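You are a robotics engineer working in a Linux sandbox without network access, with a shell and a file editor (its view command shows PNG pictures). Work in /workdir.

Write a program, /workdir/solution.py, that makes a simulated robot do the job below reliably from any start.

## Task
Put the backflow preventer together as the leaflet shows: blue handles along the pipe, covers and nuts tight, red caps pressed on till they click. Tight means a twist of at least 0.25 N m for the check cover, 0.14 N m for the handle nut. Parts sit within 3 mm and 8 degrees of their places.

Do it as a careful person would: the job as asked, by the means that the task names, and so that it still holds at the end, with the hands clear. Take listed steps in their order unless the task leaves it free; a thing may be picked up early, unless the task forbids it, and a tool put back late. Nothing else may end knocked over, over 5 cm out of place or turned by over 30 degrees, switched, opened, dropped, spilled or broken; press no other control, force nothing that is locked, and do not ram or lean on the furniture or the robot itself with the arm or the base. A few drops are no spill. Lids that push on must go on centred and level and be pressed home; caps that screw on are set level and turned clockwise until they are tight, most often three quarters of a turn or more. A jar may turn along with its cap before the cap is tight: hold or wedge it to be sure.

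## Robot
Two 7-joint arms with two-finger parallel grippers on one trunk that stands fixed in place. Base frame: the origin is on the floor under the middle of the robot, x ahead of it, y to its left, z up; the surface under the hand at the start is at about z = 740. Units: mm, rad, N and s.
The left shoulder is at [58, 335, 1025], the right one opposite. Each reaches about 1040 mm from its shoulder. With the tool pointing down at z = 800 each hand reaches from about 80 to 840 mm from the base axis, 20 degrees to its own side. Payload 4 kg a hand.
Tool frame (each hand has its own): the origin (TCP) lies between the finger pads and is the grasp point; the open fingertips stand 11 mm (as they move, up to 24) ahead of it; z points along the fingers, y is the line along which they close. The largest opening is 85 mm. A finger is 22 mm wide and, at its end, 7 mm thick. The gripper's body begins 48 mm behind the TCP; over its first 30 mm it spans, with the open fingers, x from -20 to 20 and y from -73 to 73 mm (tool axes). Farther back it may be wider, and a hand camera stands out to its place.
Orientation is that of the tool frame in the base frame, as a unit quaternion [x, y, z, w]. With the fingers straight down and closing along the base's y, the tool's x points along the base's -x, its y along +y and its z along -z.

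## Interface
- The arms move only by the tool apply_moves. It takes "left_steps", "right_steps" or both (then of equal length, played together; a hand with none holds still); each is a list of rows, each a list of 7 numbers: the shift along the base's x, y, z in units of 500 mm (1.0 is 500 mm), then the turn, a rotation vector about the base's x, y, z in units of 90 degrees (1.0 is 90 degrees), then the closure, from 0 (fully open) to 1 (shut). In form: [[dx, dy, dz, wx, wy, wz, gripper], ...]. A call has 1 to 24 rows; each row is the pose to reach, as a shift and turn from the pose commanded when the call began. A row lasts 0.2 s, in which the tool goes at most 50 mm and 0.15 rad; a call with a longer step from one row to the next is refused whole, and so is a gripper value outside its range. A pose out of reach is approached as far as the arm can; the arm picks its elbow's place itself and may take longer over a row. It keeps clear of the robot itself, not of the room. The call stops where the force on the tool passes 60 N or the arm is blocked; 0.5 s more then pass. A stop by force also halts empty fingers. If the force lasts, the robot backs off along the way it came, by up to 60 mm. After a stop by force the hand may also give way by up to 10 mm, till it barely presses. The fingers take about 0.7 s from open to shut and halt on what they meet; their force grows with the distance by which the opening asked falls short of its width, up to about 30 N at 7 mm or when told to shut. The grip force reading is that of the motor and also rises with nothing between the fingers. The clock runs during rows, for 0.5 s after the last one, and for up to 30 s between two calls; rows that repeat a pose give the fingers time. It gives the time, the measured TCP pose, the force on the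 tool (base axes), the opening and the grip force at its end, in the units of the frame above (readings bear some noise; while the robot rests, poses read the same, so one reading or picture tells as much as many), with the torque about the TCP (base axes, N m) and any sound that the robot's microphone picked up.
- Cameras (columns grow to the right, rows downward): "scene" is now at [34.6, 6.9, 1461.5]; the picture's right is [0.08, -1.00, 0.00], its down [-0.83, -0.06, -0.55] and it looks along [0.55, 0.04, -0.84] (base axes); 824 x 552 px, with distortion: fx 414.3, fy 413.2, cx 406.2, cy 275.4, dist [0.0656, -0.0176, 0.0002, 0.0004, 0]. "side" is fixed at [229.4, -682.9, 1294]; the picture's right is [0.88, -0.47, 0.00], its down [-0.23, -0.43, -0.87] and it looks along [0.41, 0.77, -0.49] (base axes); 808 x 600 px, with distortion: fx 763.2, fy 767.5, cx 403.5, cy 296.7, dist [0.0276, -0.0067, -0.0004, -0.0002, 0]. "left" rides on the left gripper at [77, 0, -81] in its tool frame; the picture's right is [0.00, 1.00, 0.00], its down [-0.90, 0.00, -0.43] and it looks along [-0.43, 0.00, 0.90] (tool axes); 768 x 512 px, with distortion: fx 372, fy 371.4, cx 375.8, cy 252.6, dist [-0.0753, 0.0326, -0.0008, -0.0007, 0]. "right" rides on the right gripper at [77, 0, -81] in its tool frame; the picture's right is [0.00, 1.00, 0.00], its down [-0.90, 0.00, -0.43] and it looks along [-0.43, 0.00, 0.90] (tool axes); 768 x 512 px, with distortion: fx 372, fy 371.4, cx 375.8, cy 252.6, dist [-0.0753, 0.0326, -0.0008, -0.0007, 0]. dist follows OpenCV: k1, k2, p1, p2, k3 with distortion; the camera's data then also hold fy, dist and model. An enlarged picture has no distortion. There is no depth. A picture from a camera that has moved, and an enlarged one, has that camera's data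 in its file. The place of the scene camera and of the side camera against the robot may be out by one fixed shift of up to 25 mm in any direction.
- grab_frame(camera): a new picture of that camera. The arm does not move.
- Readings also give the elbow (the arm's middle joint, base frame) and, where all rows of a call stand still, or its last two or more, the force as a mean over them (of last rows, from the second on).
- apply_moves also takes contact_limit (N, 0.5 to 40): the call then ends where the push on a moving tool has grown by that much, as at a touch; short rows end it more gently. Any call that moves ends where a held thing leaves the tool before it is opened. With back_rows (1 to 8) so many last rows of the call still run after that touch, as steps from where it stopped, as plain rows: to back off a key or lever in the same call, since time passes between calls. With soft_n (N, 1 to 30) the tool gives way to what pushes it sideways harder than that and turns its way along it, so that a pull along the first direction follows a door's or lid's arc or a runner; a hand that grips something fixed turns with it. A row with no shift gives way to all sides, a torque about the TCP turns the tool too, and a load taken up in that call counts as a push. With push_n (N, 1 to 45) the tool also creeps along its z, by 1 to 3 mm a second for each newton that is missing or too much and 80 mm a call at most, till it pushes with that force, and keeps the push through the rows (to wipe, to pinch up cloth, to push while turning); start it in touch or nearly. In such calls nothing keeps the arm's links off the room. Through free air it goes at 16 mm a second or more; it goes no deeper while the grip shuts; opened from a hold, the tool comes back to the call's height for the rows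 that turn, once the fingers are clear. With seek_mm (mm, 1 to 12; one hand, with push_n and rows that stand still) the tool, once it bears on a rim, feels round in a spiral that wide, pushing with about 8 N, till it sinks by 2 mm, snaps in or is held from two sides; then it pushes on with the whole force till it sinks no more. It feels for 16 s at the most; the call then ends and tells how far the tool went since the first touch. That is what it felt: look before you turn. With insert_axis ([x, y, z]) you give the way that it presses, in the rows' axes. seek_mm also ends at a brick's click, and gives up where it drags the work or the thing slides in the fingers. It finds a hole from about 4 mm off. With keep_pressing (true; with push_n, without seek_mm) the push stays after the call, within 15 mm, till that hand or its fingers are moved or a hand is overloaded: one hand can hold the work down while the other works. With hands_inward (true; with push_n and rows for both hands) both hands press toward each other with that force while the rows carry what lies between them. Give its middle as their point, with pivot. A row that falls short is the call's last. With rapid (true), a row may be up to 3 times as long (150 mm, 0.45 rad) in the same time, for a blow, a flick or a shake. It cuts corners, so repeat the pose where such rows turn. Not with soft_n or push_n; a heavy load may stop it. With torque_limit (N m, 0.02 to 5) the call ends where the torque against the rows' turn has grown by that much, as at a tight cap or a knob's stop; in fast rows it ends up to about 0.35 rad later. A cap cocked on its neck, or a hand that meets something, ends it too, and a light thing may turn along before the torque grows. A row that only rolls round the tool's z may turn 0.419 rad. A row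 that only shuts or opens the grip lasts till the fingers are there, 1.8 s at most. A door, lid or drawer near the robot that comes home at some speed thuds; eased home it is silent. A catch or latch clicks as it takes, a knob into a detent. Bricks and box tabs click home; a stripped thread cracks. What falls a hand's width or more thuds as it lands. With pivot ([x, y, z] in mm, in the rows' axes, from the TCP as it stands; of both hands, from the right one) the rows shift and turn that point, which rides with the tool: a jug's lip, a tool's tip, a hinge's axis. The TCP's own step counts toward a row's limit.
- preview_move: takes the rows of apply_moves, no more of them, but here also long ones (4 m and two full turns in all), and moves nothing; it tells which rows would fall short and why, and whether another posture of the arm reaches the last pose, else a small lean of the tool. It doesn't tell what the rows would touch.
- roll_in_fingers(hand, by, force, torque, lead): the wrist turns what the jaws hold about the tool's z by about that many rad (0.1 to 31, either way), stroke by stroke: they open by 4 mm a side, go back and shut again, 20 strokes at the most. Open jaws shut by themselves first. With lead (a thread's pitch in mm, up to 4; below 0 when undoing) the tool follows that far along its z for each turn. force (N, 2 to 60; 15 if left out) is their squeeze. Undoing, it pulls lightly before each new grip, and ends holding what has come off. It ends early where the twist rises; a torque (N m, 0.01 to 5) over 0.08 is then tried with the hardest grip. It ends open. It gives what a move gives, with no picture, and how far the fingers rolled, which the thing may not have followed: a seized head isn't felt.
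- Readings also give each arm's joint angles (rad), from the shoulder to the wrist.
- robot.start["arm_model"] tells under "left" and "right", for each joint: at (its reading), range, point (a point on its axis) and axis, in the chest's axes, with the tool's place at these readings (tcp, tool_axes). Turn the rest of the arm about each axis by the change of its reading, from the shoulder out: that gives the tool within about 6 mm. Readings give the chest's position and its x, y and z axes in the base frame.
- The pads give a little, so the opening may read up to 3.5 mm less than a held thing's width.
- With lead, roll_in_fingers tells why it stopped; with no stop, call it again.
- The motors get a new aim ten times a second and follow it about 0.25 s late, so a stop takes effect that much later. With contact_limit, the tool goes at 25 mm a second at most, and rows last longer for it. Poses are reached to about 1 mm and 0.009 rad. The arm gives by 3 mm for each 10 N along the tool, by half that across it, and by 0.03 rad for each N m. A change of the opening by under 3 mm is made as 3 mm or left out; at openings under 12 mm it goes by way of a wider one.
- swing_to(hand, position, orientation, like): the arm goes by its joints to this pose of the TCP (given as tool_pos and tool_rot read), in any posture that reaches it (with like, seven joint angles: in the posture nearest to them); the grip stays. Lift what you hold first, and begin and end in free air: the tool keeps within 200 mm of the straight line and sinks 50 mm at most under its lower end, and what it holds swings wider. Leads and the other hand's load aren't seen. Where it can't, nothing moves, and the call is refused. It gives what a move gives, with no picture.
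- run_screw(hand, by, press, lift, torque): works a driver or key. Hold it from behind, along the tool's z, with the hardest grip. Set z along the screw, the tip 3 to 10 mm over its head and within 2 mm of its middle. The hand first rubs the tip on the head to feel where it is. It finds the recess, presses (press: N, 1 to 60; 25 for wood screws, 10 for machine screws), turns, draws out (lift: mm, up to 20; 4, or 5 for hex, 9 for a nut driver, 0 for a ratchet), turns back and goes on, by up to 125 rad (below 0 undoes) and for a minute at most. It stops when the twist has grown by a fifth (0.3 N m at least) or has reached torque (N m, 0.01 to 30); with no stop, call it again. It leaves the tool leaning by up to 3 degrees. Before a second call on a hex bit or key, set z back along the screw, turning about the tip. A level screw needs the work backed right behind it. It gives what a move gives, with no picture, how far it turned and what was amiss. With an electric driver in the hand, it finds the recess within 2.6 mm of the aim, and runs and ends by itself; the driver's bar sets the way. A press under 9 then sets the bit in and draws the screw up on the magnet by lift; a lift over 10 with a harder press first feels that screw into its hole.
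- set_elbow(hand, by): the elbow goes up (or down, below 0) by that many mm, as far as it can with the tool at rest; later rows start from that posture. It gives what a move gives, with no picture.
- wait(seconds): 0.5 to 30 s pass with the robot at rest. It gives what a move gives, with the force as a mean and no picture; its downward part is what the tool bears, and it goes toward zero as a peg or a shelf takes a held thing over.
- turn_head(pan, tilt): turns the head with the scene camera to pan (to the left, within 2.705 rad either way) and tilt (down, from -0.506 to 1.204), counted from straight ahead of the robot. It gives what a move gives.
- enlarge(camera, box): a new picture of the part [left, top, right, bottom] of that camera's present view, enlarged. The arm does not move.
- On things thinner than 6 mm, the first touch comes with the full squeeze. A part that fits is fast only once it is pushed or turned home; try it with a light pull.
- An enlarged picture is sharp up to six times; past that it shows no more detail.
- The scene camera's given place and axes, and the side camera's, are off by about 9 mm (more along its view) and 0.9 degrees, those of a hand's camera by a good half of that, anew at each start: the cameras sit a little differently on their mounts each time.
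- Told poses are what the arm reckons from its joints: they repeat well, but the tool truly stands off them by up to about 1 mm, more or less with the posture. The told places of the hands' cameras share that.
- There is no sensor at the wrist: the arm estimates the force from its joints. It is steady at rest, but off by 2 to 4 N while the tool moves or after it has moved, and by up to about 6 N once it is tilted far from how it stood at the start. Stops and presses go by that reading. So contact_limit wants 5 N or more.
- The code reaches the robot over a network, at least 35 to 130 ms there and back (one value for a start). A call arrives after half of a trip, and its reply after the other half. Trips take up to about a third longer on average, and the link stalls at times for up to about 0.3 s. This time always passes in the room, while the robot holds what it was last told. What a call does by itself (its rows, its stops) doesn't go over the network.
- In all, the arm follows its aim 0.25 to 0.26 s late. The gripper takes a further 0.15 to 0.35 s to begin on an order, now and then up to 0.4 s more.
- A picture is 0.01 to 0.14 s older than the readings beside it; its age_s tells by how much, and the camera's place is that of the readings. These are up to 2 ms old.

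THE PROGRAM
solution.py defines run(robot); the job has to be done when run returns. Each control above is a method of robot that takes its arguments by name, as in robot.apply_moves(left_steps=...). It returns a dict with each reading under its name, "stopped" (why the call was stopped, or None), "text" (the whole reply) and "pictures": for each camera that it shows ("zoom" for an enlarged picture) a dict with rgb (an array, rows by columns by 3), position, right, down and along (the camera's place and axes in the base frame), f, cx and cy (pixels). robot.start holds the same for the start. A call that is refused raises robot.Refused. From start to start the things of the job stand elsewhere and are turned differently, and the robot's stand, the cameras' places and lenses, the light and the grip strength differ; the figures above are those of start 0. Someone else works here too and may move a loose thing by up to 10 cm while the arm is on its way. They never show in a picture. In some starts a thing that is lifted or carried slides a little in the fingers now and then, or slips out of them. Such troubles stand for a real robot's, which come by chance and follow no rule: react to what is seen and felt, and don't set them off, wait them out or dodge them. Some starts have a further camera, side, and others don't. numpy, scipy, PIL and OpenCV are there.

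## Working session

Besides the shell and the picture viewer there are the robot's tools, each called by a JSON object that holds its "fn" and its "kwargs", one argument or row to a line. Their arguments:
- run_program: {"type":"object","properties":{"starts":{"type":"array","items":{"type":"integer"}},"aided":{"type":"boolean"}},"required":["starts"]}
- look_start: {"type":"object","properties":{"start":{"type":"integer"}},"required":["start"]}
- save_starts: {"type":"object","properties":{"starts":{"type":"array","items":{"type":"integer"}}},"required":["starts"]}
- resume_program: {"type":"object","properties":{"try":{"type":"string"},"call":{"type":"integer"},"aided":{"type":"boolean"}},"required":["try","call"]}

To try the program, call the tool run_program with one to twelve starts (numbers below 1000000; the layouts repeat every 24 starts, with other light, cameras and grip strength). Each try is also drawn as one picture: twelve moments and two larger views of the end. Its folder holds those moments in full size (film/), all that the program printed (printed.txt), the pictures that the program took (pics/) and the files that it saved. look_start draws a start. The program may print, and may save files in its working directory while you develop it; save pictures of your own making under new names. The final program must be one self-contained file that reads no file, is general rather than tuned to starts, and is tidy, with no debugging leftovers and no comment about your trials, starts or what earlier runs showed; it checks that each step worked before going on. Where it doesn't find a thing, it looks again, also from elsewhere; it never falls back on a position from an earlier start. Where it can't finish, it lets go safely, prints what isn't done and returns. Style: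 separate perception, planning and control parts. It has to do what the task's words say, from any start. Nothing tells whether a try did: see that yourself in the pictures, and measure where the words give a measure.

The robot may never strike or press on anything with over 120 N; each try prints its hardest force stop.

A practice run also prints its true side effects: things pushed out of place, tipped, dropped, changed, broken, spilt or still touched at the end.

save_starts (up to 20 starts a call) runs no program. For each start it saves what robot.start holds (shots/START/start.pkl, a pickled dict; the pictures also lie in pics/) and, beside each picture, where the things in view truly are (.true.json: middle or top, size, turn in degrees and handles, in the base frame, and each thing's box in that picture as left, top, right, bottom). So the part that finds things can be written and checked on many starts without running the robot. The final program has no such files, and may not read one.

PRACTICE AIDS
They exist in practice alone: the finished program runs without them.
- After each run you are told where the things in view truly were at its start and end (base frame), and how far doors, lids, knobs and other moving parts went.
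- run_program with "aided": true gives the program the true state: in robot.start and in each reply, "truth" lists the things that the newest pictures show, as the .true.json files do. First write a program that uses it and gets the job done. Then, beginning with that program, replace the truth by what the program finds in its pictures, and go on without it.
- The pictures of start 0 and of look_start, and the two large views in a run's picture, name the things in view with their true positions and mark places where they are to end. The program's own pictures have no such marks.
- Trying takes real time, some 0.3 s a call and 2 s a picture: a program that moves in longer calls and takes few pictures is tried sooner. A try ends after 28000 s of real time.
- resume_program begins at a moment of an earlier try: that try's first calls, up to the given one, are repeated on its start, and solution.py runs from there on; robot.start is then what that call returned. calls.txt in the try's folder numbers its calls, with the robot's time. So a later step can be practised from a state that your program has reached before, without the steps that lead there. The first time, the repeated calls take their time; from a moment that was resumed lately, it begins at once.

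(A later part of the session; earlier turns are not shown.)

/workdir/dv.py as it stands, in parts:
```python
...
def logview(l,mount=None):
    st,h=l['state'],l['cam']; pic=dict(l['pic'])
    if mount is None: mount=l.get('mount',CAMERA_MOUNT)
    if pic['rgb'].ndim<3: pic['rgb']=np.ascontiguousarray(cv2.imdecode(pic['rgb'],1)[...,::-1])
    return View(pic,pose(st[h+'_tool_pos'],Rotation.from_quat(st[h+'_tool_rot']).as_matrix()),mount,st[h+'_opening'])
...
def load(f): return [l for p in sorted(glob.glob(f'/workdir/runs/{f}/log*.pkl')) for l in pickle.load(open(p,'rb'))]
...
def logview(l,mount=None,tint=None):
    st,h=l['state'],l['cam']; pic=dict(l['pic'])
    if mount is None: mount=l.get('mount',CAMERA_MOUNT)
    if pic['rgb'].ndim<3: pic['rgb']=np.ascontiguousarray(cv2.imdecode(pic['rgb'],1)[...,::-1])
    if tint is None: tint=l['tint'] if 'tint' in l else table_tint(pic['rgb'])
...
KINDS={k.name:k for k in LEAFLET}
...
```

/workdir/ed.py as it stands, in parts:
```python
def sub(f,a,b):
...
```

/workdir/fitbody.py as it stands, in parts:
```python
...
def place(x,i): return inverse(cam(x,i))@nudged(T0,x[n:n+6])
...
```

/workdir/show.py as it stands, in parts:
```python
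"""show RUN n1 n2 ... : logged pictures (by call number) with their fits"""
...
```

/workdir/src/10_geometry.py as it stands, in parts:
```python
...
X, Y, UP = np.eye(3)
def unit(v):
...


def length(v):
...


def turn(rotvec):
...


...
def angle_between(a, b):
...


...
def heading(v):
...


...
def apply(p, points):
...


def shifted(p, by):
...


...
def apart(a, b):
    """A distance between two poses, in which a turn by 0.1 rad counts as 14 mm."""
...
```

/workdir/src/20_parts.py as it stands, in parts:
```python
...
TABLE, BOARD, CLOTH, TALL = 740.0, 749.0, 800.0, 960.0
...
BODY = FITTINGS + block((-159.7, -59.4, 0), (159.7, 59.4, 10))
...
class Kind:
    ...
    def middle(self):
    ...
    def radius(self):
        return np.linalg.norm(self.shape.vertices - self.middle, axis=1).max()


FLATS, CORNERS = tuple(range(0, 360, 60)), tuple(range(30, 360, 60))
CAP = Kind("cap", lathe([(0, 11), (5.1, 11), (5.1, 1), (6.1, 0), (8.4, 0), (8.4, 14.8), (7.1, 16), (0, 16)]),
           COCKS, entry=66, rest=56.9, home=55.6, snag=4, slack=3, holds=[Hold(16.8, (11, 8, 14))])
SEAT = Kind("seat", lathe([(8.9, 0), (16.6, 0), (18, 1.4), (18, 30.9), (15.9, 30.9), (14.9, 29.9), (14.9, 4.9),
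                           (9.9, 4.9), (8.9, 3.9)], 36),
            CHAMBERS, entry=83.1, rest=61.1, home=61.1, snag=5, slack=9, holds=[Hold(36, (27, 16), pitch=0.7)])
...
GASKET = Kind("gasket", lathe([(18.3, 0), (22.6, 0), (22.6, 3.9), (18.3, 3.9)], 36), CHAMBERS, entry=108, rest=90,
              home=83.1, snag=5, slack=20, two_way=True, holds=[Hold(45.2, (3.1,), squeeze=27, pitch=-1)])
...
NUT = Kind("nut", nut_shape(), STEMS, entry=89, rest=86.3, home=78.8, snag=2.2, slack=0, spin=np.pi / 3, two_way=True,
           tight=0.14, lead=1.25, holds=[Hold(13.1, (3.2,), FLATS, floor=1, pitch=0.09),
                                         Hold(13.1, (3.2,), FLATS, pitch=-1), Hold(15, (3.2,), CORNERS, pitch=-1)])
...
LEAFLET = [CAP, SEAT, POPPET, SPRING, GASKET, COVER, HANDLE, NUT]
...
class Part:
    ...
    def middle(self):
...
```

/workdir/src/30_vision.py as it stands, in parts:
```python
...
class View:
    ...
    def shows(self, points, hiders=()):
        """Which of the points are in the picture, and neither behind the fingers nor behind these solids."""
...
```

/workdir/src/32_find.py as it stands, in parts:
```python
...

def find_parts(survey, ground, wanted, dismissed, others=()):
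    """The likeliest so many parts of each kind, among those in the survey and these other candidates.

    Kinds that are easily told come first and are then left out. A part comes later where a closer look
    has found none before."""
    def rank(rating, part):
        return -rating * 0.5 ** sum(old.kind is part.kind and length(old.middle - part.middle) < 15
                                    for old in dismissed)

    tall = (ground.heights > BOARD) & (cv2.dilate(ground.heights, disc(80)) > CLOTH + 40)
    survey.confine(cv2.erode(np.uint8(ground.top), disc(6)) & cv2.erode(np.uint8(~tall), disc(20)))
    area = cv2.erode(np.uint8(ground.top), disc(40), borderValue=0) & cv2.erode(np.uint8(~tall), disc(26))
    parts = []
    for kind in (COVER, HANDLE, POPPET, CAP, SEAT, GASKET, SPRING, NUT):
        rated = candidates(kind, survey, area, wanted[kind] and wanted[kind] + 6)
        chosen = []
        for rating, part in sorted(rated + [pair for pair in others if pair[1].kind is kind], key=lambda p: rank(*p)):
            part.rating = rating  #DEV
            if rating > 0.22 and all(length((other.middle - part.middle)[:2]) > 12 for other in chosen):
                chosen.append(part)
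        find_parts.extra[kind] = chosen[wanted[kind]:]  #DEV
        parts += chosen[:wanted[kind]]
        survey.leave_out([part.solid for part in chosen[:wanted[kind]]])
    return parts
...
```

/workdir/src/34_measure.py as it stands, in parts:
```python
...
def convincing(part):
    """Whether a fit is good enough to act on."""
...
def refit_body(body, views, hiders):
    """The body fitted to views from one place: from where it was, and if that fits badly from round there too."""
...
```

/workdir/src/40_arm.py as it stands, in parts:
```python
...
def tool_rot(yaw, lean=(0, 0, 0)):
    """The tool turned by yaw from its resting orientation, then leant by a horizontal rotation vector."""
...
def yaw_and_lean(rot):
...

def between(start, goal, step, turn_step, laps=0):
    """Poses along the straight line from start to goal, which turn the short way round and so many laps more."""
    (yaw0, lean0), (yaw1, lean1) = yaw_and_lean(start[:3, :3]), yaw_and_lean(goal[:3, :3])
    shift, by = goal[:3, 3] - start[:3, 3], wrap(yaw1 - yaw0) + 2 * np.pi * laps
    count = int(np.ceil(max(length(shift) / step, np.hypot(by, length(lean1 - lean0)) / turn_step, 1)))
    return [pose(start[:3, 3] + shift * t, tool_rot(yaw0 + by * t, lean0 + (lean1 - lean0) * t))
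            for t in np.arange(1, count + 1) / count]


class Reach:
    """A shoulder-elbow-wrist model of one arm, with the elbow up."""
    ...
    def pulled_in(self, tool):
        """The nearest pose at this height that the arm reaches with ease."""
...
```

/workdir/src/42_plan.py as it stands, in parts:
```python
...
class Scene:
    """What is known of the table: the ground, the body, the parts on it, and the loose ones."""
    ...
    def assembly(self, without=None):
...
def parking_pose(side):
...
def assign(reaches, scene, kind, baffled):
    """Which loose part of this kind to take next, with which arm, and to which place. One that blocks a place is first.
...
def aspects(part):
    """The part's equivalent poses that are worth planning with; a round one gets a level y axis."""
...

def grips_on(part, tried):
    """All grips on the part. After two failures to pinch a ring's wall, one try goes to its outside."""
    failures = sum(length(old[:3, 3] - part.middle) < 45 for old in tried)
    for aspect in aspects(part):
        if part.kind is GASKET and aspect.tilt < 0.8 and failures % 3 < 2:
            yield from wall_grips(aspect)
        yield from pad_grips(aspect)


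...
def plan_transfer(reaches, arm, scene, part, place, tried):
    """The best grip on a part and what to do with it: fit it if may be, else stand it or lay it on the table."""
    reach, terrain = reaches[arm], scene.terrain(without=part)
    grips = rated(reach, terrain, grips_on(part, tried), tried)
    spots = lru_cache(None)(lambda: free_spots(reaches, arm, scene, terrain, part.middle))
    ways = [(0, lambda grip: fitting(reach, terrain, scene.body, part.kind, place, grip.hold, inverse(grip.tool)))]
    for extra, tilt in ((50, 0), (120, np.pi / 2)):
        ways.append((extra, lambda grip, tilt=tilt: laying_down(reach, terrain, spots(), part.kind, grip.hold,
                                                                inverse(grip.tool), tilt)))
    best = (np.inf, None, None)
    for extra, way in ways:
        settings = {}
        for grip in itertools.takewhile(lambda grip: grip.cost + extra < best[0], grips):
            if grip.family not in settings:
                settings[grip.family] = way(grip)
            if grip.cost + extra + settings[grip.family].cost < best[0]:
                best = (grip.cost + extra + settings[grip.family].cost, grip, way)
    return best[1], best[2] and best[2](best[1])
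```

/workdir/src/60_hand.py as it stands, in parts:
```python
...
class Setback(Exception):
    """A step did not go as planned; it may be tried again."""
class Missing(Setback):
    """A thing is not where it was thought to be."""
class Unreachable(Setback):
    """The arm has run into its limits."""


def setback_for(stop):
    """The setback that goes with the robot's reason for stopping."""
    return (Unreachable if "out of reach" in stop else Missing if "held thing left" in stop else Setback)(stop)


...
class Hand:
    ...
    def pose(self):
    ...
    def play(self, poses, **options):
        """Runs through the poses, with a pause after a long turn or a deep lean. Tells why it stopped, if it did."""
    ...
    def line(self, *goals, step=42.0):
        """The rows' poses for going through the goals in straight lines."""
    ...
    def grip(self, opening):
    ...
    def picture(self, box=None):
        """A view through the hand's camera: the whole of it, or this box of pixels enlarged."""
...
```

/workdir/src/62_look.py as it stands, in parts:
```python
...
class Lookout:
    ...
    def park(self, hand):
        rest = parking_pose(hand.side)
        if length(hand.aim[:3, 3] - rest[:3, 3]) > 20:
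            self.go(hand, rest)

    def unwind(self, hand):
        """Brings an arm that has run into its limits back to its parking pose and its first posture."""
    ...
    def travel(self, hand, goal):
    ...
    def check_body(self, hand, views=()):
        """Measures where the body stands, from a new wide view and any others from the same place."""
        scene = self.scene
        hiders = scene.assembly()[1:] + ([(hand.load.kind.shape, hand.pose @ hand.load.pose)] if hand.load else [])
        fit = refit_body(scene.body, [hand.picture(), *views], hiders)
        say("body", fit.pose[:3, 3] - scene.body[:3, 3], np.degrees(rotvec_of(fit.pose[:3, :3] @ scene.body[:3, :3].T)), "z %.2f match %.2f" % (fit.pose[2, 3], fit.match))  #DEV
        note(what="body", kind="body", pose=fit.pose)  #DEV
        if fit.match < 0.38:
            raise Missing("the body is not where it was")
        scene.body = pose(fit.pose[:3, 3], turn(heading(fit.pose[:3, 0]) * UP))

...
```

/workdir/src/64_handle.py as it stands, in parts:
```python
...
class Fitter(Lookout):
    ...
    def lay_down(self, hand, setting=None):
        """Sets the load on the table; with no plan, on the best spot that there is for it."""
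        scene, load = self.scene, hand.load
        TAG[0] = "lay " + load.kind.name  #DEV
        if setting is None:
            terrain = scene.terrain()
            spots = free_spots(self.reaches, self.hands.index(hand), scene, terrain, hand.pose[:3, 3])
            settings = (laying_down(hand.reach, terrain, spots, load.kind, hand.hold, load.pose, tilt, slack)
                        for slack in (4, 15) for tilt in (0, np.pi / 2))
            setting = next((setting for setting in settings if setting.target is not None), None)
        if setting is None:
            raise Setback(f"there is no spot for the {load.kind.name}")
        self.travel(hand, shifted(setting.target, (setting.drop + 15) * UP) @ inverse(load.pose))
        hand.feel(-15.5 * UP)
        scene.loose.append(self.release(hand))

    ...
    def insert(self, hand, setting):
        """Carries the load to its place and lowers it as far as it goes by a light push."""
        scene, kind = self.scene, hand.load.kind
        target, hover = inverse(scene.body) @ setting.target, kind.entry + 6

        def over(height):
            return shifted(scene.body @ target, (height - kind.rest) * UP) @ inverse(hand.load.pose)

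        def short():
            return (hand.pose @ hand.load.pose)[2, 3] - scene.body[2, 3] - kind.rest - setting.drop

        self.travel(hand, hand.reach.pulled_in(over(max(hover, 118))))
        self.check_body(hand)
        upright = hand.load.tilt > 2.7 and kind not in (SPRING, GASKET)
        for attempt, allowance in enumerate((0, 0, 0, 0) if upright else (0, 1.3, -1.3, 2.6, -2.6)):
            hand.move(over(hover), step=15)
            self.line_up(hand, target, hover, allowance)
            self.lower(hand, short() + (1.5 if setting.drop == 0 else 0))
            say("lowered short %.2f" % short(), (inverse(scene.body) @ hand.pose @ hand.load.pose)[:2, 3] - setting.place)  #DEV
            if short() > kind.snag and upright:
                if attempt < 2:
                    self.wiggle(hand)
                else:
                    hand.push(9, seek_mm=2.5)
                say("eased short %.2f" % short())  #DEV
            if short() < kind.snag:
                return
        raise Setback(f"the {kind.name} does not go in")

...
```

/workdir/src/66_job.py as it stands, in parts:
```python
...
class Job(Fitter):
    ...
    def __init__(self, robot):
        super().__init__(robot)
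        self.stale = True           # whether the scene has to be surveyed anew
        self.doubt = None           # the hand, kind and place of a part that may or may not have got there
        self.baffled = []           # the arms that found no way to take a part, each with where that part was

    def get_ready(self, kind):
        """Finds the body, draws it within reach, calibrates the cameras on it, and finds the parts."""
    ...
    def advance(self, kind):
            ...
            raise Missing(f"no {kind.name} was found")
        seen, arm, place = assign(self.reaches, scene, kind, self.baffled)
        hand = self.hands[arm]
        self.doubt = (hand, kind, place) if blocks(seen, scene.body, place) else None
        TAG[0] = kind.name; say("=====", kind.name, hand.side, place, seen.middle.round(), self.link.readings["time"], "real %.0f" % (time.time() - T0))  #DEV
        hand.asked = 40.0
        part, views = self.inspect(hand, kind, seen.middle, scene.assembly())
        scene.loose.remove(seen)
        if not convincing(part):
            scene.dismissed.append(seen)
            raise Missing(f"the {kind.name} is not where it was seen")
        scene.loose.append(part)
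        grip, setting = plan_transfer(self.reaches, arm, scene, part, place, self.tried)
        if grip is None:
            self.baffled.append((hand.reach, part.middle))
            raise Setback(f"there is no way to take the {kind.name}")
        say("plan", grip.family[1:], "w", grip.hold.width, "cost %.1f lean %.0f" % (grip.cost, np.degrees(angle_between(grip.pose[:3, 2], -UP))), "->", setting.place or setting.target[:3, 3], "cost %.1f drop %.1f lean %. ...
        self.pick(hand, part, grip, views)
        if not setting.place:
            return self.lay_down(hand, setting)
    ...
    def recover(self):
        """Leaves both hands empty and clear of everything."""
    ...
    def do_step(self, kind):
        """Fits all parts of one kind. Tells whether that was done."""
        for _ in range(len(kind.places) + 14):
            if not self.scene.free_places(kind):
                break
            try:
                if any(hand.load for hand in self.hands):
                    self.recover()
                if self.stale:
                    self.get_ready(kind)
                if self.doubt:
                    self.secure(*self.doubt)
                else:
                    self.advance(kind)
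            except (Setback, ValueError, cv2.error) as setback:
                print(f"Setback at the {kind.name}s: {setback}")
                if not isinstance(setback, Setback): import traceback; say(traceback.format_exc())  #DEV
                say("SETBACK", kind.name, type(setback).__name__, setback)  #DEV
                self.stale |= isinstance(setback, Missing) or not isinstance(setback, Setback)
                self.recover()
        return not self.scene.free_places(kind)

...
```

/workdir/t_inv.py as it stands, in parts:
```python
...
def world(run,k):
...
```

```bash
cd /workdir && rm -f tmp/a.png; python3 show.py 026_start56 273-279
```

```text
(no output)
```

View /workdir/tmp/a.png

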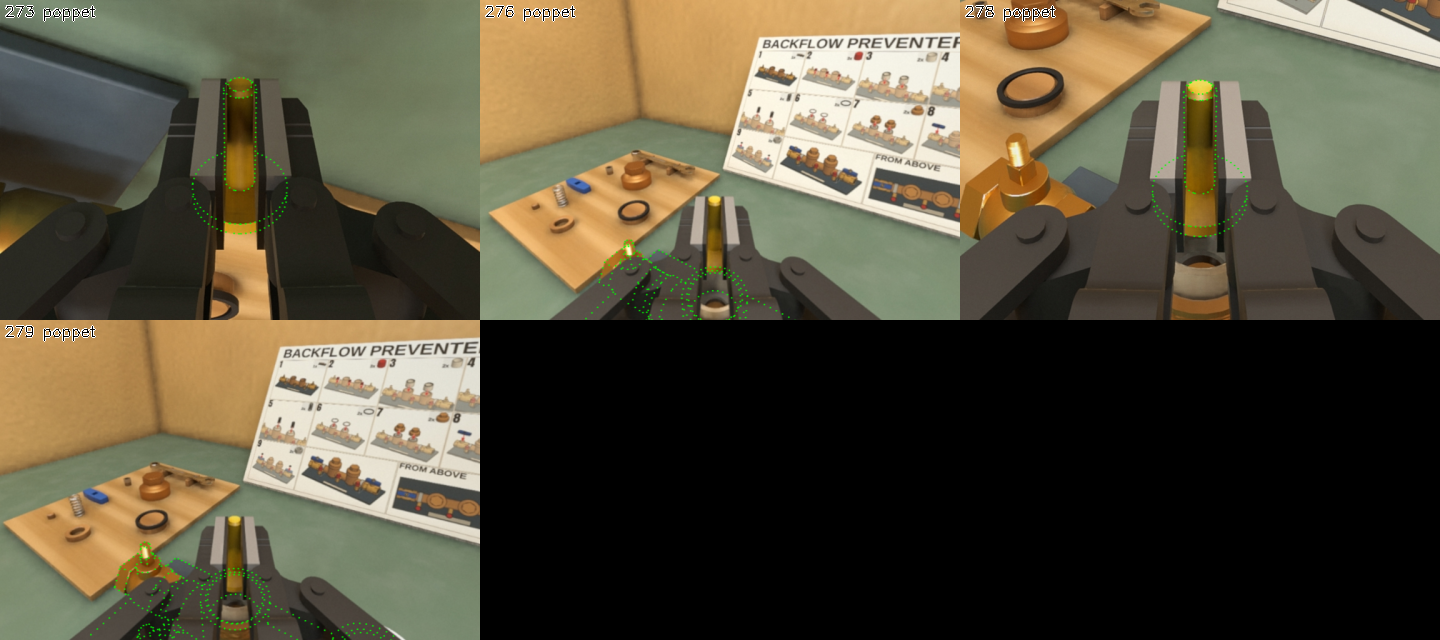

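```bash
cd /workdir && sed -n '110,131p;181,212p;723,745p' runs/031_start79/say.txt | cut -c1-330; cat runs/031_start79/printed.txt | head -30 | cut -c1-200
```

```text
plan (160, 8, 3.5) w 16.8 cost 15.6 lean 20 -> [300.    0.  748.4] cost 46.4 drop 3.9 lean 70
  .147 264.5  right_s=23 [725.9, -235.9, 818.8] F[-0.3, -0.5, -0.6] T-0.2 o26.6/0.0 q[-0.6, 1.1, -0.6]
  .148 268.3  right_s=16 [728.2, -241.7, 787.7] F[0.0, 1.3, -0.8] T-0.13 o26.6/0.0 q[-0.4, 1.1, -1.6]
last look match 0.80 all 0.74 [-0.08  0.01 -0.  ]
  .150 269.6  right_s=3 [728.3, -241.7, 788.0] F[0.0, 1.2, -0.9] T-0.15 o26.6/0.0 q[-0.4, 1.1, -1.6]
  .151 272.0  contact=6.0 right_s=9 [728.3, -235.5, 767.5] F[-0.6, 0.4, -0.3] T-0.13 o26.6/0.1 q[-0.4, 1.1, -1.6]
  .152 273.4  right_s=2 [728.4, -235.5, 767.8] F[-0.5, 0.3, -0.2] T-0.14 o16.6/35.0 q[-0.4, 1.1, -1.6]
  .153 275.9  contact=15 right_s=10 [727.9, -235.5, 791.8] F[-1.0, -0.1, -1.6] T-0.25 o16.6/35.1 q[-0.4, 1.1, -1.7]
load cap shift [0.04 0.02 0.59] turn [ 0.  -0.3 -0. ] match 0.86
  .155 282.7  right_s=24 [287.0, -0.9, 783.9] F[-2.3, 0.1, -0.3] T-0.08 o16.6/34.6 q[-0.2, -1.5, -0.4]
  .156 283.9  right_s=3 [287.6, -3.4, 775.6] F[-2.3, -0.7, -0.7] T-0.07 o16.6/35.2 q[-0.2, -1.5, -0.4]
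  .157 285.6  right_s=5 [288.4, -4.1, 960.6] F[-2.1, -1.1, -2.1] T0.09 o16.6/34.2 q[-0.3, -1.4, 0.1]
  .158 286.6  right_s=11 [283.9, 17.3, 942.6] F[-2.2, 0.9, -1.8] T-0.14 o16.6/34.0 q[-0.3, -1.4, 0.1] right hand out of reach, approached as far as the arm can: row 2 (row 2: the arm would meet the robot's body; short by 23.0 mm and 0.0 rad)
SETBACK cap Unreachable a pose was out of reach
  .159 287.5  right_s=24 [283.9, 17.2, 942.9] F[-2.3, 0.8, -1.9] T-0.13 o16.6/34.3 q[-0.3, -1.4, 0.1] right hand out of reach, approached as far as the arm can: row 1 (row 1: the arm would meet the robot's body; short by 32.0 mm and 0.087 rad)
  .160 288.3  right_s=1 [283.8, 17.1, 959.8] F[-2.5, 0.3, -1.4] T-0.3 o16.6/34.9 q[-0.3, -1.4, 0.2]
  .161 293.8  right_s=24 [280.4, 46.4, 952.8] F[-3.2, -0.4, -1.0] T-0.15 o16.6/34.7 q[1.5, 0.1, 0.4] right hand out of reach, approached as far as the arm can: row 2 (row 2: the arm would meet the robot's body; short by 16.0 mm and 0.087 rad)
  .162 294.7  right_s=11 [280.4, 47.1, 952.0] F[-2.9, -0.6, -1.5] T-0.12 o16.6/35.2 q[1.5, 0.1, 0.4] right hand out of reach, approached as far as the arm can: row 1 (row 1: the arm would meet the robot's body; short by 30.0 mm and 0.017 rad)
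  .163 295.5  right_s=1 [279.9, 47.0, 959.5] F[-2.2, -0.5, -2.0] T-0.08 o16.6/34.7 q[1.4, -0.0, 0.4]
  .164 296.3  right_s=11 [280.2, 47.0, 959.6] F[-2.3, -0.4, -2.4] T-0.11 o16.6/35.1 q[1.4, -0.0, 0.4] right hand out of reach, approached as far as the arm can: row 1 (row 1: the arm would meet the robot's body; short by 32.0 mm and 0.017 rad)
  .165 301.9  right_s=24 [399.8, -450.3, 999.6] F[-0.3, 0.1, -0.6] T-0.18 o16.6/35.1 q[1.4, 1.2, 0.8]
  .166 304.7  left_st=11 [440.0, 170.0, 1009.5] F[-1.2, 1.6, 0.0] T0.14 o0.0/36.2 q[-0.3, 1.1, -0.5]
plan (150, 8, 2) w 16.8 cost 24.3 lean 30 -> [ 420.  -200.   748.4] cost 27.9 drop 2.9 lean 60
  .233 450.5  right_s=23 [511.4, -402.8, 835.6] F[-0.6, -0.7, -1.5] T-0.15 o26.6/0.0 q[0.5, 0.6, 0.6]
  .234 455.1  right_s=20 [506.5, -412.2, 794.2] F[-1.5, 0.1, -1.2] T-0.1 o26.6/0.1 q[0.6, 0.9, -0.6]
last look match 0.76 all 0.71 [ 0.   -0.01 -0.01]
  .236 456.5  right_s=3 [507.8, -413.0, 794.8] F[-1.4, -0.3, -1.5] T-0.15 o26.6/0.1 q[0.6, 0.9, -0.6]
  .237 458.9  contact=6.0 right_s=9 [515.3, -405.7, 775.5] F[-1.1, -0.5, -0.1] T-0.11 o26.6/0.0 q[0.6, 0.9, -0.6]
  .238 460.4  right_s=2 [515.2, -405.7, 775.7] F[-1.2, -0.9, 0.3] T-0.12 o16.6/34.8 q[0.6, 0.9, -0.6]
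  .239 463.0  contact=15 right_s=10 [515.0, -406.0, 800.6] F[-0.3, 0.1, -1.7] T-0.16 o16.6/34.4 q[0.6, 0.9, -0.7]
load cap shift [0.14 0.01 0.46] turn [ 0.  -0.1 -0.1] match 0.82
  .241 470.6  right_s=23 [410.4, -194.8, 777.0] F[-2.3, 0.2, 0.9] T0.1 o16.6/35.1 q[-0.4, -1.4, -0.2]
  .242 472.3  right_s=5 [410.0, -194.2, 960.0] F[-2.1, -0.1, 0.0] T0.0 o16.6/34.8 q[-0.5, -1.4, 0.3]
  .243 474.9  right_s=10 [410.9, -193.7, 777.0] F[-1.2, 0.7, 0.0] T-0.09 o16.6/34.3 q[-0.4, -1.4, -0.2]
  .244 477.3  contact=6.0 right_s=9 [411.0, -193.9, 761.9] F[-1.8, 0.6, 1.3] T-0.05 o16.6/34.7 q[-0.4, -1.4, -0.3]
  .245 478.7  right_s=2 [410.9, -194.0, 761.9] F[-1.9, 0.4, 1.0] T-0.04 o24.8/0.1 q[-0.4, -1.4, -0.3]
  .246 480.5  right_s=6 [388.1, -181.2, 776.3] F[-3.5, -0.1, 1.5] T0.05 o24.8/0.1 q[-0.4, -1.4, -0.3]
===== cap right (86, -40) [ 428. -204.  751.] 480.5 real 675
  .247 484.4  right_s=15 [415.7, -207.6, 849.3] F[-0.5, -0.4, -0.1] T-0.21 o39.6/0.1 q[-1.3, -1.1, 2.2]
  .248 485.6  right_s=3 [415.6, -207.9, 960.5] F[0.1, -1.5, -1.8] T-0.24 o39.6/0.0 q[-1.5, -1.4, 2.3]
  .249 499.5 swing hand=right positio=[400.0, -450.0, 1000.0] like=[-0.48, 0.55, -1.18, 1.41, 0.5, 1.51, 0.0] orienta=[1.0, -0.0, 0.0, 0.0] [399.9, -450.2, 999.7] F[0.5, 0.2, 0.0] T-0.17 o39.6/0.1 q[-0.6, 1.2, 0.2]
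  .250 502.2  right_s=11 [416.0, -207.3, 848.9] F[-0.2, -0.3, 0.3] T-0.3 o39.6/0.0 q[-0.6, 0.7, -0.5]
  .252 507.6  right_s=23 [422.9, -211.0, 849.4] F[-0.5, 1.0, -0.8] T-0.22 o39.6/0.0 q[-0.1, 0.5, -2.0]
inspect cap [ 425.31 -205.99  748.36] moved [-2.24 -2.46 -2.63] foot 740.0 tilt 90.4 match 0.84 out 0.81
  .254 513.3  right_s=23 [421.6, -202.9, 849.8] F[0.2, 0.9, -0.8] T-0.15 o39.6/0.0 q[-0.6, 0.6, -0.4]
  .255 517.3  right_s=17 [421.1, -197.9, 849.3] F[-1.1, 0.7, 0.2] T-0.2 o39.6/0.1 q[-1.0, 0.9, 1.0]
inspect cap [ 425.24 -205.94  748.4 ] moved [-2.3  -2.41 -2.59] foot 740.0 tilt 90.2 match 0.82 out 0.85
plan (-60, 11, 2) w 16.8 cost 19.6 lean 30 -> (86, -40) cost 22.1 drop 0.0 lean 60
  .257 521.0  right_s=11 [445.3, -217.9, 784.1] F[1.0, -0.5, -0.1] T-0.16 o26.6/0.1 q[-1.1, 1.3, 1.9]
last look match 0.06 all 0.64 [-0.11 -0.02  0.01]
SETBACK cap Setback the cap has moved
  .259 522.7  right_s=2 [445.4, -217.9, 784.2] F[1.0, -0.4, -0.1] T-0.16 o34.8/0.0 q[-1.1, 1.3, 1.9]
  .260 524.4  right_s=6 [458.4, -225.4, 810.3] F[0.8, 0.1, -1.6] T-0.19 o34.8/0.1 q[-1.2, 1.4, 1.9]
===== cap right (86, -40) [ 425. -206.  748.] 524.4 real 718
plan (140, 9, 7) w 54 cost 13.0 lean 40 -> [420.  160.  766.9] cost 18.6 drop 0.0 lean 50
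  .737 1511.5  left_st=9 [618.3, 77.1, 807.0] F[-0.6, 1.2, 2.2] T-0.17 o64.0/0.0 q[-0.7, 1.0, 0.9]
last look match 0.54 all 0.56 [-0.03  0.06  0.03]
  .739 1512.8  left_st=3 [618.5, 78.4, 808.4] F[-0.6, 1.6, 1.5] T-0.18 o64.0/0.2 q[-0.7, 1.0, 0.9]
  .740 1516.2  contact=6.0 left_st=14 [641.1, 82.8, 779.6] F[-0.4, 1.5, 1.8] T-0.22 o64.0/0.1 q[-0.6, 1.0, 0.9]
  .741 1518.1  left_st=2 [641.0, 82.8, 779.6] F[-0.2, 1.5, 1.7] T-0.22 o53.6/44.6 q[-0.6, 1.0, 0.9]
  .742 1520.6  contact=15 left_st=10 [641.6, 82.8, 804.4] F[-1.0, 1.9, -0.7] T-0.52 o53.6/44.1 q[-0.7, 1.0, 1.0]
load cover shift [ 0.76 -0.01  0.42] turn [0.3 0.1 0.6] match 0.54
  .744 1525.2  left_st=22 [465.1, 143.2, 810.1] F[1.2, 0.8, -2.5] T-0.24 o53.6/45.0 q[-1.1, 0.3, -0.3] the left upper arm leant on something, up to 23 N stops so far: 1 stopped in row 16 (left hand): the arm was blocked (upper arm on something outside); the commanded pose is now the measured one
SETBACK cover Setback stopped in row 16 (left hand): the arm was blocked (upper arm on something outside); the commanded pose is now the measured one
  .745 1526.6  left_st=8 [455.6, 145.1, 807.7] F[1.2, -1.3, -0.6] T0.0 o53.6/44.4 q[-1.1, 0.3, -0.4] the left upper arm leant on something, up to 35 N stops so far: 2 stopped in row 3 (left hand): the arm was blocked (upper arm on something outside); the commanded pose is now the measured one
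  .746 1528.8  left_st=7 [447.3, 139.2, 809.8] F[0.2, 0.2, -3.7] T-0.01 o53.6/44.1 q[-1.1, 0.2, -0.5] the left upper arm leant on something, up to 71 N hardest press of base, trunk or arm so far: 70 N stops so far: 3 stopped in row 2 (left hand): the arm was blocked (upper arm on something outside); the commanded pose is now the
  .747 1533.3  left_st=17 [410.3, 299.7, 1010.3] F[0.6, 0.6, -1.9] T-0.1 o53.6/44.4 q[1.2, -1.1, -3.0] hardest press of base, trunk or arm so far: 70 N stops so far: 3
  .748 1534.0  left_st=1 [410.4, 299.7, 1010.4] F[0.6, 0.6, -2.0] T-0.1 o53.6/45.4 q[1.2, -1.1, -3.0] hardest press of base, trunk or arm so far: 70 N stops so far: 3
  .749 1535.3  left_st=3 [410.3, 299.7, 1010.3] F[0.5, 0.8, -1.8] T-0.12 o53.6/45.1 q[1.2, -1.1, -3.0] hardest press of base, trunk or arm so far: 70 N stops so far: 3
  .751 1537.2  left_st=6 [534.6, 300.9, 1009.7] F[-0.1, 0.2, -2.4] T-0.09 o53.6/44.9 q[1.4, -0.9, -2.6] hardest press of base, trunk or arm so far: 70 N stops so far: 3
  .752 1537.9  left_st=1 [534.6, 300.9, 1009.8] F[0.0, 0.1, -2.5] T-0.08 o53.6/44.4 q[1.4, -0.9, -2.6] hardest press of base, trunk or arm so far: 70 N stops so far: 3
  .753 1539.2  left_st=3 [534.6, 299.8, 1010.1] F[0.1, 0.1, -2.5] T-0.08 o53.6/43.9 q[1.4, -0.9, -2.6] hardest press of base, trunk or arm so far: 70 N stops so far: 3
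  .755 1541.2  left_st=7 [694.9, 300.1, 1009.8] F[0.4, 0.9, -0.8] T-0.15 o53.6/44.4 q[1.1, -1.0, -2.6] hardest press of base, trunk or arm so far: 70 N stops so far: 3
  .756 1542.0  left_st=1 [694.7, 300.3, 1009.8] F[0.4, 0.8, -0.9] T-0.14 o53.6/44.7 q[1.1, -1.0, -2.6] hardest press of base, trunk or arm so far: 70 N stops so far: 3
  .757 1543.3  left_st=3 [694.7, 300.3, 1009.8] F[0.4, 1.0, -0.8] T-0.16 o53.6/44.0 q[1.1, -1.0, -2.6] hardest press of base, trunk or arm so far: 70 N stops so far: 3
  .759 1545.8  left_st=9 [695.0, 520.0, 1009.9] F[-0.6, 0.5, -0.8] T-0.06 o53.6/44.8 q[1.0, -1.1, -2.2] hardest press of base, trunk or arm so far: 70 N stops so far: 3
  .760 1546.5  left_st=1 [695.1, 519.9, 1010.0] F[-0.6, 0.6, -0.7] T-0.07 o53.6/44.4 q[1.0, -1.1, -2.2] hardest press of base, trunk or arm so far: 70 N stops so far: 3
Setback at the caps: a pose was out of reach
While clearing the right hand: a pose was out of reach
While clearing the right hand: a pose was out of reach
Setback at the caps: the cap is not where it was seen
Setback at the caps: the cap has moved
Setback at the caps: the cap is not where it was seen
Setback at the caps: the cap does not go in
While clearing the right hand: a pose was out of reach
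Setback at the covers: stopped in row 10 (left hand): the held thing left the tool; the commanded pose is now the measured one
Setback at the covers: stopped in row 16 (left hand): the arm was blocked (upper arm on something outside); the commanded pose is now the measured one
While clearing the left hand: stopped in row 3 (left hand): the arm was blocked (upper arm on something outside); the commanded pose is now the measured one
While clearing the left hand: stopped in row 2 (left hand): the arm was blocked (upper arm on something outside); the commanded pose is now the measured one
Setback at the covers: no cover was found
Not fitted: 1 cover(s)
```

```bash
cd /workdir && cp -r src src_037 && python3 - <<'E'
from ed import sub
sub('20_parts.py','''        return np.linalg.norm(self.shape.vertices - self.middle, axis=1).max()
''','''        return np.linalg.norm(self.shape.vertices - self.middle, axis=1).max()

    @cached_property
    def safe_tilt(self):
        """A tilt from which the part, let go on the table, falls back onto its underside."""
        underside = self.shape.vertices[self.shape.vertices[:, 2] < 0.01]
        return 0.6 * np.arctan2(underside[:, :2].max(0).min(), self.middle[2])
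''')
sub('42_plan.py','''    for extra, tilt in ((50, 0), (120, np.pi / 2)):
''','''    for extra, tilt in ((50, 0), (80, part.kind.safe_tilt), (150, np.pi / 2)):
''')
sub('42_plan.py','''def grips_on(part, tried):
    """All grips on the part. After two failures to pinch a ring's wall, one try goes to its outside."""
    failures = sum(length(old[:3, 3] - part.middle) < 45 for old in tried)
    for aspect in aspects(part):
        if part.kind is GASKET and aspect.tilt < 0.8 and failures % 3 < 2:
''','''def failures(part, tried):
    """How many of the grips that have failed were on this part."""
    return sum(length(old[:3, 3] - part.middle) < 45 for old in tried)


def grips_on(part, tried):
    """All grips on the part. After two failures to pinch a ring's wall, one try goes to its outside."""
    for aspect in aspects(part):
        if part.kind is GASKET and aspect.tilt < 0.8 and failures(part, tried) % 3 < 2:
''')
sub('64_handle.py','''for slack in (4, 15) for tilt in (0, np.pi / 2))''','''for slack in (4, 15) for tilt in (0, load.kind.safe_tilt, np.pi / 2))''')
sub('60_hand.py','''    """The arm has run into its limits."""''','''    """The arm has run into its limits, or has been blocked."""''')
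sub('60_hand.py','''    return (Unreachable if "out of reach" in stop else Missing if "held thing left" in stop else Setback)(stop)
''','''    if "out of reach" in stop or "arm was blocked" in stop:
        return Unreachable(stop)
    return Missing(stop) if "held thing left" in stop else Setback(stop)
''')
sub('62_look.py','''        rest = parking_pose(hand.side)
        hand.play(hand.line(shifted(hand.aim, max(960 - hand.aim[2, 3], 0) * UP)))
''','''        rest = parking_pose(hand.side)
        hand.play(hand.line(shifted(hand.aim, max(TALL - hand.aim[2, 3], 0) * UP)))
''')
sub('62_look.py','''        """Measures where the body stands, from a new wide view and any others from the same place."""
        scene = self.scene
        hiders = scene.assembly()[1:] + ([(hand.load.kind.shape, hand.pose @ hand.load.pose)] if hand.load else [])
        fit = refit_body(scene.body, [hand.picture(), *views], hiders)
''','''        """Measures where the body stands, from a new wide view and any others from the same place.
        Where the camera has only a glimpse of it, a poor fit tells nothing."""
        scene, wide = self.scene, hand.picture()
        hiders = scene.assembly()[1:] + ([(hand.load.kind.shape, hand.pose @ hand.load.pose)] if hand.load else [])
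        fit = refit_body(scene.body, [wide, *views], hiders)
        glimpse = wide.shows(apply(scene.body, BODY.vertices)).mean() < 0.15
''')
sub('62_look.py','''"z %.2f match %.2f" % (fit.pose[2, 3], fit.match))  #DEV''','''"z %.2f seen %.2f match %.2f" % (fit.pose[2, 3], wide.shows(apply(scene.body, BODY.vertices)).mean(), fit.match))  #DEV''')
sub('62_look.py','''        if fit.match < 0.38:
            raise Missing("the body is not where it was")
        scene.body = pose(''','''        if glimpse and (fit.match < 0.5 or apart(fit.pose, scene.body) > 3):
            return
        if fit.match < 0.38:
            raise Missing("the body is not where it was")
        scene.body = pose(''')
sub('40_arm.py','''def between(start''','''def righted(tool, most):
    """The tool's pose with no more than this lean."""
    yaw, lean = yaw_and_lean(tool[:3, :3])
    return pose(tool[:3, 3], tool_rot(yaw, unit(lean) * min(length(lean), most)))


def between(start''')
sub('64_handle.py','''        self.travel(hand, hand.reach.pulled_in(over(max(hover, 118))))
        self.check_body(hand)
''','''        if hand.load.tilt < 1.85:
            self.travel(hand, hand.reach.pulled_in(righted(over(135), 1.1)))
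            self.check_body(hand)
        self.travel(hand, hand.reach.pulled_in(over(max(hover, 118))))
        self.check_body(hand)
''')
sub('66_job.py','''        if not convincing(part):
            scene.dismissed.append(seen)
            raise Missing(f"the {kind.name} is not where it was seen")
''','''        if not convincing(part) or failures(part, self.tried) > 3 + dismissals(part, scene.dismissed):
            scene.dismissed.append(seen)
            raise Missing(f"the {kind.name} is not where it was seen")
''')
sub('32_find.py','''def find_parts(survey''','''def dismissals(part, dismissed):
    """How often a closer look has found no such part there."""
    return sum(old.kind is part.kind and length(old.middle - part.middle) < 15 for old in dismissed)


def find_parts(survey''')
sub('32_find.py','''        return -rating * 0.5 ** sum(old.kind is part.kind and length(old.middle - part.middle) < 15
                                    for old in dismissed)
''','''        return -rating * 0.5 ** dismissals(part, dismissed)
''')
sub('66_job.py','''                self.stale = True
                if not hand.load:
                    with contextlib.suppress(Setback):
                        self.unwind(hand)
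''','''                self.stale = True
                with contextlib.suppress(Setback):
                    self.unwind(hand)
''')
sub('66_job.py','''                if any(hand.load for hand in self.hands):
                    self.recover()
                if self.stale:''','''                if any(hand.load for hand in self.hands):
                    raise Setback("a hand still holds a part")
                if self.stale:''')
E
cat > t_seen.py <<'E'
from dv import *
for run in ('026_start56','031_start90','024_start46'):
    L=load(run); o=[]
    for l in L:
        for f in l.get('fits',[]):
            if f.get('what')=='body':
                v=logview(l); o.append('%s:%d:%.2f'%(l['tag'][:3],np.degrees(angle_between(v.tool[:3,2],-UP)),v.shows(apply(f['pose'],BODY.vertices)).mean()))
    print(run,' '.join(o))
print({k.name:round(np.degrees(k.safe_tilt)) for k in LEAFLET})
E
python3 t_seen.py; cat t_plan.py
```

```text
026_start56 sli:0:0.97 cap:0:0.83 cap:0:0.66 cap:0:0.68 cap:0:0.84 cap:0:0.67 cap:0:0.73 cap:10:0.66 cap:10:0.57 cap:0:0.53 sea:0:0.99 sea:0:0.90 sea:10:0.97 sea:10:0.86 pop:90:0.05 pop:90:0.11 pop:0:0.85 pop:0:0.80 spr:1:0.55 spr:1:0.54 spr:1:0.71 spr:1:0.67 spr:6:0.97 spr:3:0.97 gas:38:0.97 gas:38:0.97 gas:38:0.68 gas:38:0.66 cov:0:0.74 cov:0:0.71 cov:0:0.97 cov:0:0.96 han:1:0.46 han:1:0.45 han:1:0.45 han:0:0.46 han:0:0.45 nut:0:0.56 nut:0:0.54 nut:0:0.74 nut:0:0.66
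031_start90 cap:0:0.60 cap:0:0.48 cap:0:0.45 cap:0:0.52 cap:0:0.43 cap:0:0.40 cap:10:0.71 cap:10:0.54 cap:0:0.39 sea:1:0.68 sea:1:0.64 sea:0:0.56 sea:0:0.52 pop:0:0.69 pop:0:0.58 pop:0:0.59 pop:0:0.53 spr:0:0.59 spr:0:0.56 spr:1:0.53 spr:1:0.53 gas:38:0.59 gas:38:0.58 gas:14:0.69 gas:14:0.68 gas:0:0.64 gas:0:0.68 cov:0:0.54 cov:0:0.53 cov:0:0.66 cov:0:0.65 han:0:0.43 han:0:0.42 han:30:0.31 han:30:0.27 nut:0:0.46 nut:0:0.44 nut:0:0.26 nut:0:0.24
024_start46 sli:0:0.99 cap:0:0.49 cap:0:0.40 cap:0:0.38 cap:0:0.44 cap:0:0.38 cap:0:0.40 cap:10:0.46 cap:10:0.34 cap:0:0.33 sea:10:0.95 sea:10:0.87 sea:0:0.93 sea:0:0.82 pop:0:1.00 pop:0:1.00 pop:9:0.62 pop:9:0.58 spr:2:0.62 spr:2:0.61 spr:58:0.92 spr:58:0.93 spr:58:0.94 spr:58:0.94 spr:58:0.94 spr:43:0.56 spr:43:0.56 gas:37:0.56 gas:37:0.55 gas:38:0.53 gas:38:0.54 gas:32:0.52 gas:29:0.51 gas:37:0.52 gas:37:0.52 cov:0:0.91 cov:0:0.88 cov:0:0.98 cov:0:0.97 han:2:0.66 han:2:0.51 han:10:0.46 han:10:0.44 nut:0:0.42 nut:0:0.41 nut:0:0.99 nut:0:0.89
{'cap': 28, 'seat': 28, 'poppet': 10, 'spring': 15, 'gasket': 51, 'cover': 33, 'handle': 35, 'nut': 38}
from dv import *
import truth as T
st=pickle.load(open('shots/0/start.pkl','rb'))
R=[Reach(st['arm_model'][s],np.array(st['chest position'])) for s in ('left','right')]
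def scene_of(s):
    B,h,bare,P=pickle.load(open(f'tmp/world{s}.pkl','rb'))
    sc=Scene(); sc.ground=Ground(h,None,bare); sc.body=B; sc.loose=[Part(KINDS[n],p) for n,p in P]
    for p in sc.loose:
        if p.kind is NUT: p.pose=pose([*p.middle[:2],757.5],turn(heading(p.pose[:3,0])*UP))
        if p.kind is GASKET: p.pose=pose([*p.middle[:2],759.2])
        elif p.foot<TABLE+3: p.pose[2,3]+=TABLE-p.foot
        elif abs(p.foot-BOARD)<3.5: p.pose[2,3]+=BOARD-p.foot
    return sc
if __name__=='__main__':
  for s in map(int,sys.argv[1:]):
    sc=scene_of(s); t0=time.time(); d=plan_slide(R,sc)
    g=[slide_grip(r,sc.body,d) for r in R]
    print(s,'body',sc.body[:2,3].round(),'yaw %.0f'%np.degrees(heading(sc.body[:3,0])),'slide',d[:2],'margin %.0f->%.0f'%(reach_margin(R,sc.body),reach_margin(R,shifted(sc.body,d))),'grip',np.round([x[0] for x in g]),'%.1fs'%(time.time()-t0))
    foot=np.zeros(MAP_SHAPE,np.float32); stamp(foot,block((-174,-74,0),(174,74,1)),sc.body); sc.ground.bare|=foot>0
    sc.body=shifted(sc.body,d); out=[]
    for k in LEAFLET:
        for _ in range(7):
            if not sc.parts(k): break
            t0=time.time(); p,arm,place=assign(R,sc,k,[]); grip,se=plan_transfer(R,arm,sc,p,place,[])
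            sc.loose.remove(p)
            if grip is None: out.append('%s NOGRIP %s t%.0f'%(k.name,p.middle.round(),np.degrees(p.tilt))); continue
            tool=se.target@grip.tool; lean=lambda t:np.degrees(angle_between(t[:3,2],-UP))
            o='%s%s'%(k.name[:3],'LR'[arm])
            if lean(grip.pose)>1 or lean(tool)>1 or se.place is None or grip.cost>12: o+='(t%.0f %s pick%.0f/%.0f set%.0f/%.0f drop%.1f%s %.1fs)'%(np.degrees(p.tilt),grip.family[1:],lean(grip.pose),grip.cost,lean(tool),se.cost,se.drop,'' if se.place else ' RELAY %s'%se.target[:2,3],time.time()-t0)
            else: o+=str(grip.family[2:]).replace(' ','')
            out.append(o)
            if se.place: sc.fitted[k,place]=pose((*place,k.home))
            else: sc.loose.append(Part(k,se.target))
    print('    ',' '.join(out),flush=True)
```

```bash
cd /workdir && python3 - <<'E'
from ed import sub
sub('66_job.py','failures(part, self.tried) > 3 + dismissals(part, scene.dismissed):','failures(part, self.tried) > 3 + 3 * dismissals(part, scene.dismissed):')
E
cat > t_tip.py <<'E'
from t_inv import *
st=pickle.load(open('shots/0/start.pkl','rb'))
R=[Reach(st['arm_model'][s],np.array(st['chest position'])) for s in ('left','right')]
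V,B,S,g=world('037_start70',0); rng=np.random.default_rng(int(sys.argv[1]))
def rest(k,xy,tilt,yaw,spin=0):
    rot=turn(yaw*UP)@turn(np.radians(tilt)*X)@turn(spin*UP); p=Part(k,pose((*xy,0),rot)); p.pose[2,3]+=TABLE-p.foot; return p
LY={'cover':117,'poppet':105}
lean=lambda t:np.degrees(angle_between(t[:3,2],-UP))
for name,tilt in [('cover',117),('cover',180),('seat',90),('seat',180),('cap',90),('cap',180),('poppet',105),('nut',90),('handle',90),('nut',0),('gasket',0),('handle',0)]:
  for xy in ((440,130),(720,130) if rng.random()<.5 else (400,-120)):
    k=KINDS[name]; sc=Scene(); sc.ground=g; sc.body=B; p=rest(k,xy,tilt,rng.random()*6.28,np.pi/6*(k is NUT)*0); out=[]; t0=time.time()
    for kk in LEAFLET[:LEAFLET.index(k)]:
        for pl in kk.places: sc.fitted[kk,pl]=pose((*pl,kk.home))
    for _ in range(4):
        sc.loose=[p]; p,arm,place=assign(R,sc,k,[]); grip,se=plan_transfer(R,arm,sc,p,place,[])
        if grip is None: out.append('NOGRIP'); break
        q=Part(k,se.target)
        out.append('%s t%.0f p%s w%.0f lean%.0f/%.0f->%.0f/%.0f %s'%('LR'[arm],np.degrees(p.tilt),grip.family[1:2],grip.hold.width,lean(grip.pose),grip.cost,lean(se.target@grip.tool),se.cost,'FIT' if se.place else 'lay%.0f d%.1f'%(np.degrees(q.tilt),se.drop)))
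        if se.place: break
        p=rest(k,q.middle[:2],0 if q.tilt<1 else LY.get(name,90),heading(q.pose[:3,2])+np.pi/2)
    print(name,tilt,xy,' | '.join(out),'%.0fs'%(time.time()-t0),flush=True)
E
(python3 t_tip.py 1 > tmp/o1.txt 2>&1 & python3 t_tip.py 2 > tmp/o2.txt 2>&1; wait); cat tmp/o1.txt; grep -E "NOGRIP|cover|seat" tmp/o2.txt
```

```text
cover 117 (440, 130) L t117 p(80,) w54 lean37/10->47/14 lay33 d0.0 | L t0 p(0,) w31 lean0/0->0/0 FIT 2s
cover 117 (400, -120) R t117 p(90,) w54 lean27/7->57/22 lay33 d0.0 | L t0 p(0,) w31 lean0/0->0/0 FIT 1s
cover 180 (440, 130) L t180 p(140,) w54 lean40/13->50/16 lay90 d0.0 | L t117 p(80,) w54 lean37/10->47/14 lay33 d0.0 | L t0 p(0,) w31 lean0/0->0/0 FIT 3s
cover 180 (400, -120) R t180 p(140,) w54 lean40/13->50/22 lay90 d0.0 | L t117 p(80,) w54 lean37/10->47/15 lay33 d0.0 | L t0 p(0,) w31 lean0/0->0/0 FIT 3s
seat 90 (440, 130) L t90 p(50,) w36 lean40/11->50/16 lay0 d0.0 | L t0 p(0,) w36 lean0/2->0/1 FIT 3s
seat 90 (400, -120) R t90 p(60,) w36 lean33/11->60/31 lay0 d0.0 | L t0 p(0,) w36 lean0/2->0/1 FIT 3s
seat 180 (440, 130) L t180 p(140,) w36 lean40/16->50/16 lay90 d0.0 | L t90 p(50,) w36 lean40/11->50/16 lay0 d0.0 | L t0 p(0,) w36 lean0/2->0/1 FIT 4s
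seat 180 (720, 130) L t180 p(150,) w36 lean30/25->60/25 lay90 d0.0 | L t90 p(50,) w36 lean40/11->50/16 lay0 d0.0 | L t0 p(0,) w36 lean0/2->0/1 FIT 3s
cap 90 (440, 130) L t90 p(-60,) w17 lean30/11->60/22 FIT 0s
cap 90 (720, 130) L t90 p(90,) w17 lean0/4->62/27 lay28 d0.1 | L t0 p(0,) w17 lean0/0->0/0 FIT 2s
cap 180 (440, 130) L t180 p(150,) w17 lean30/21->60/26 lay90 d2.9 | L t90 p(-60,) w17 lean30/18->60/22 FIT 2s
cap 180 (720, 130) L t180 p(150,) w17 lean30/28->60/28 lay90 d2.9 | L t90 p(60,) w17 lean30/11->60/30 FIT 1s
poppet 105 (440, 130) L t105 p(90,) w9 lean15/7->90/57 FIT 0s
poppet 105 (720, 130) NOGRIP 0s
nut 90 (440, 130) L t90 p(70,) w13 lean20/8->32/8 lay38 d1.1 | L t0 p(0,) w13 lean0/4->0/0 FIT 1s
nut 90 (720, 130) L t90 p(60,) w13 lean30/30->22/6 lay38 d0.0 | L t0 p(0,) w13 lean0/4->0/0 FIT 1s
handle 90 (440, 130) L t90 p(60,) w57 lean30/11->25/4 lay35 d0.0 | L t0 p(0,) w18 lean0/2->0/1 FIT 1s
handle 90 (400, -120) R t90 p(-70,) w57 lean20/8->35/9 lay35 d0.5 | R t0 p(0,) w18 lean0/2->0/0 FIT 1s
nut 0 (440, 130) L t0 p(0,) w13 lean0/4->0/0 FIT 0s
nut 0 (720, 130) L t0 p(-10,) w15 lean10/43->10/5 lay0 d1.5 | L t0 p(0,) w13 lean0/4->0/0 FIT 0s
gasket 0 (440, 130) L t0 p(3.141592653589793,) w9 lean0/-20->0/22 FIT 0s
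gasket 0 (400, -120) R t0 p(3.141592653589793,) w9 lean0/-20->0/22 FIT 0s
handle 0 (440, 130) L t0 p(0,) w18 lean0/2->0/1 FIT 0s
handle 0 (400, -120) R t0 p(0,) w18 lean0/2->0/0 FIT 0s
cover 117 (440, 130) L t117 p(80,) w54 lean37/10->47/15 lay33 d0.0 | L t0 p(0,) w31 lean0/0->0/0 FIT 2s
cover 117 (720, 130) L t117 p(-120,) w54 lean3/12->30/8 lay90 d0.0 | L t117 p(90,) w54 lean39/12->57/20 lay33 d0.0 | L t0 p(0,) w31 lean0/0->0/0 FIT 2s
cover 180 (440, 130) L t180 p(140,) w54 lean40/13->50/16 lay90 d0.0 | L t117 p(80,) w54 lean37/10->47/14 lay33 d0.0 | L t0 p(0,) w31 lean0/0->0/0 FIT 3s
cover 180 (720, 130) L t180 p(160,) w54 lean20/15->70/33 lay90 d0.0 | L t117 p(80,) w54 lean37/10->47/15 lay33 d0.0 | L t0 p(0,) w31 lean0/0->0/0 FIT 2s
seat 90 (440, 130) L t90 p(-70,) w36 lean25/8->42/11 lay28 d0.0 | L t0 p(0,) w36 lean0/2->0/1 FIT 4s
seat 90 (720, 130) L t90 p(90,) w36 lean15/3->62/26 lay28 d0.0 | L t0 p(0,) w36 lean0/2->0/1 FIT 2s
seat 180 (440, 130) L t180 p(140,) w36 lean40/16->50/16 lay90 d0.0 | L t90 p(-70,) w36 lean25/7->42/11 lay28 d0.0 | L t0 p(0,) w36 lean0/2->0/1 FIT 5s
seat 180 (400, -120) R t180 p(150,) w36 lean30/12->60/24 lay90 d0.0 | L t90 p(60,) w36 lean33/10->60/23 lay0 d0.0 | L t0 p(0,) w36 lean0/2->0/1 FIT 4s
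```

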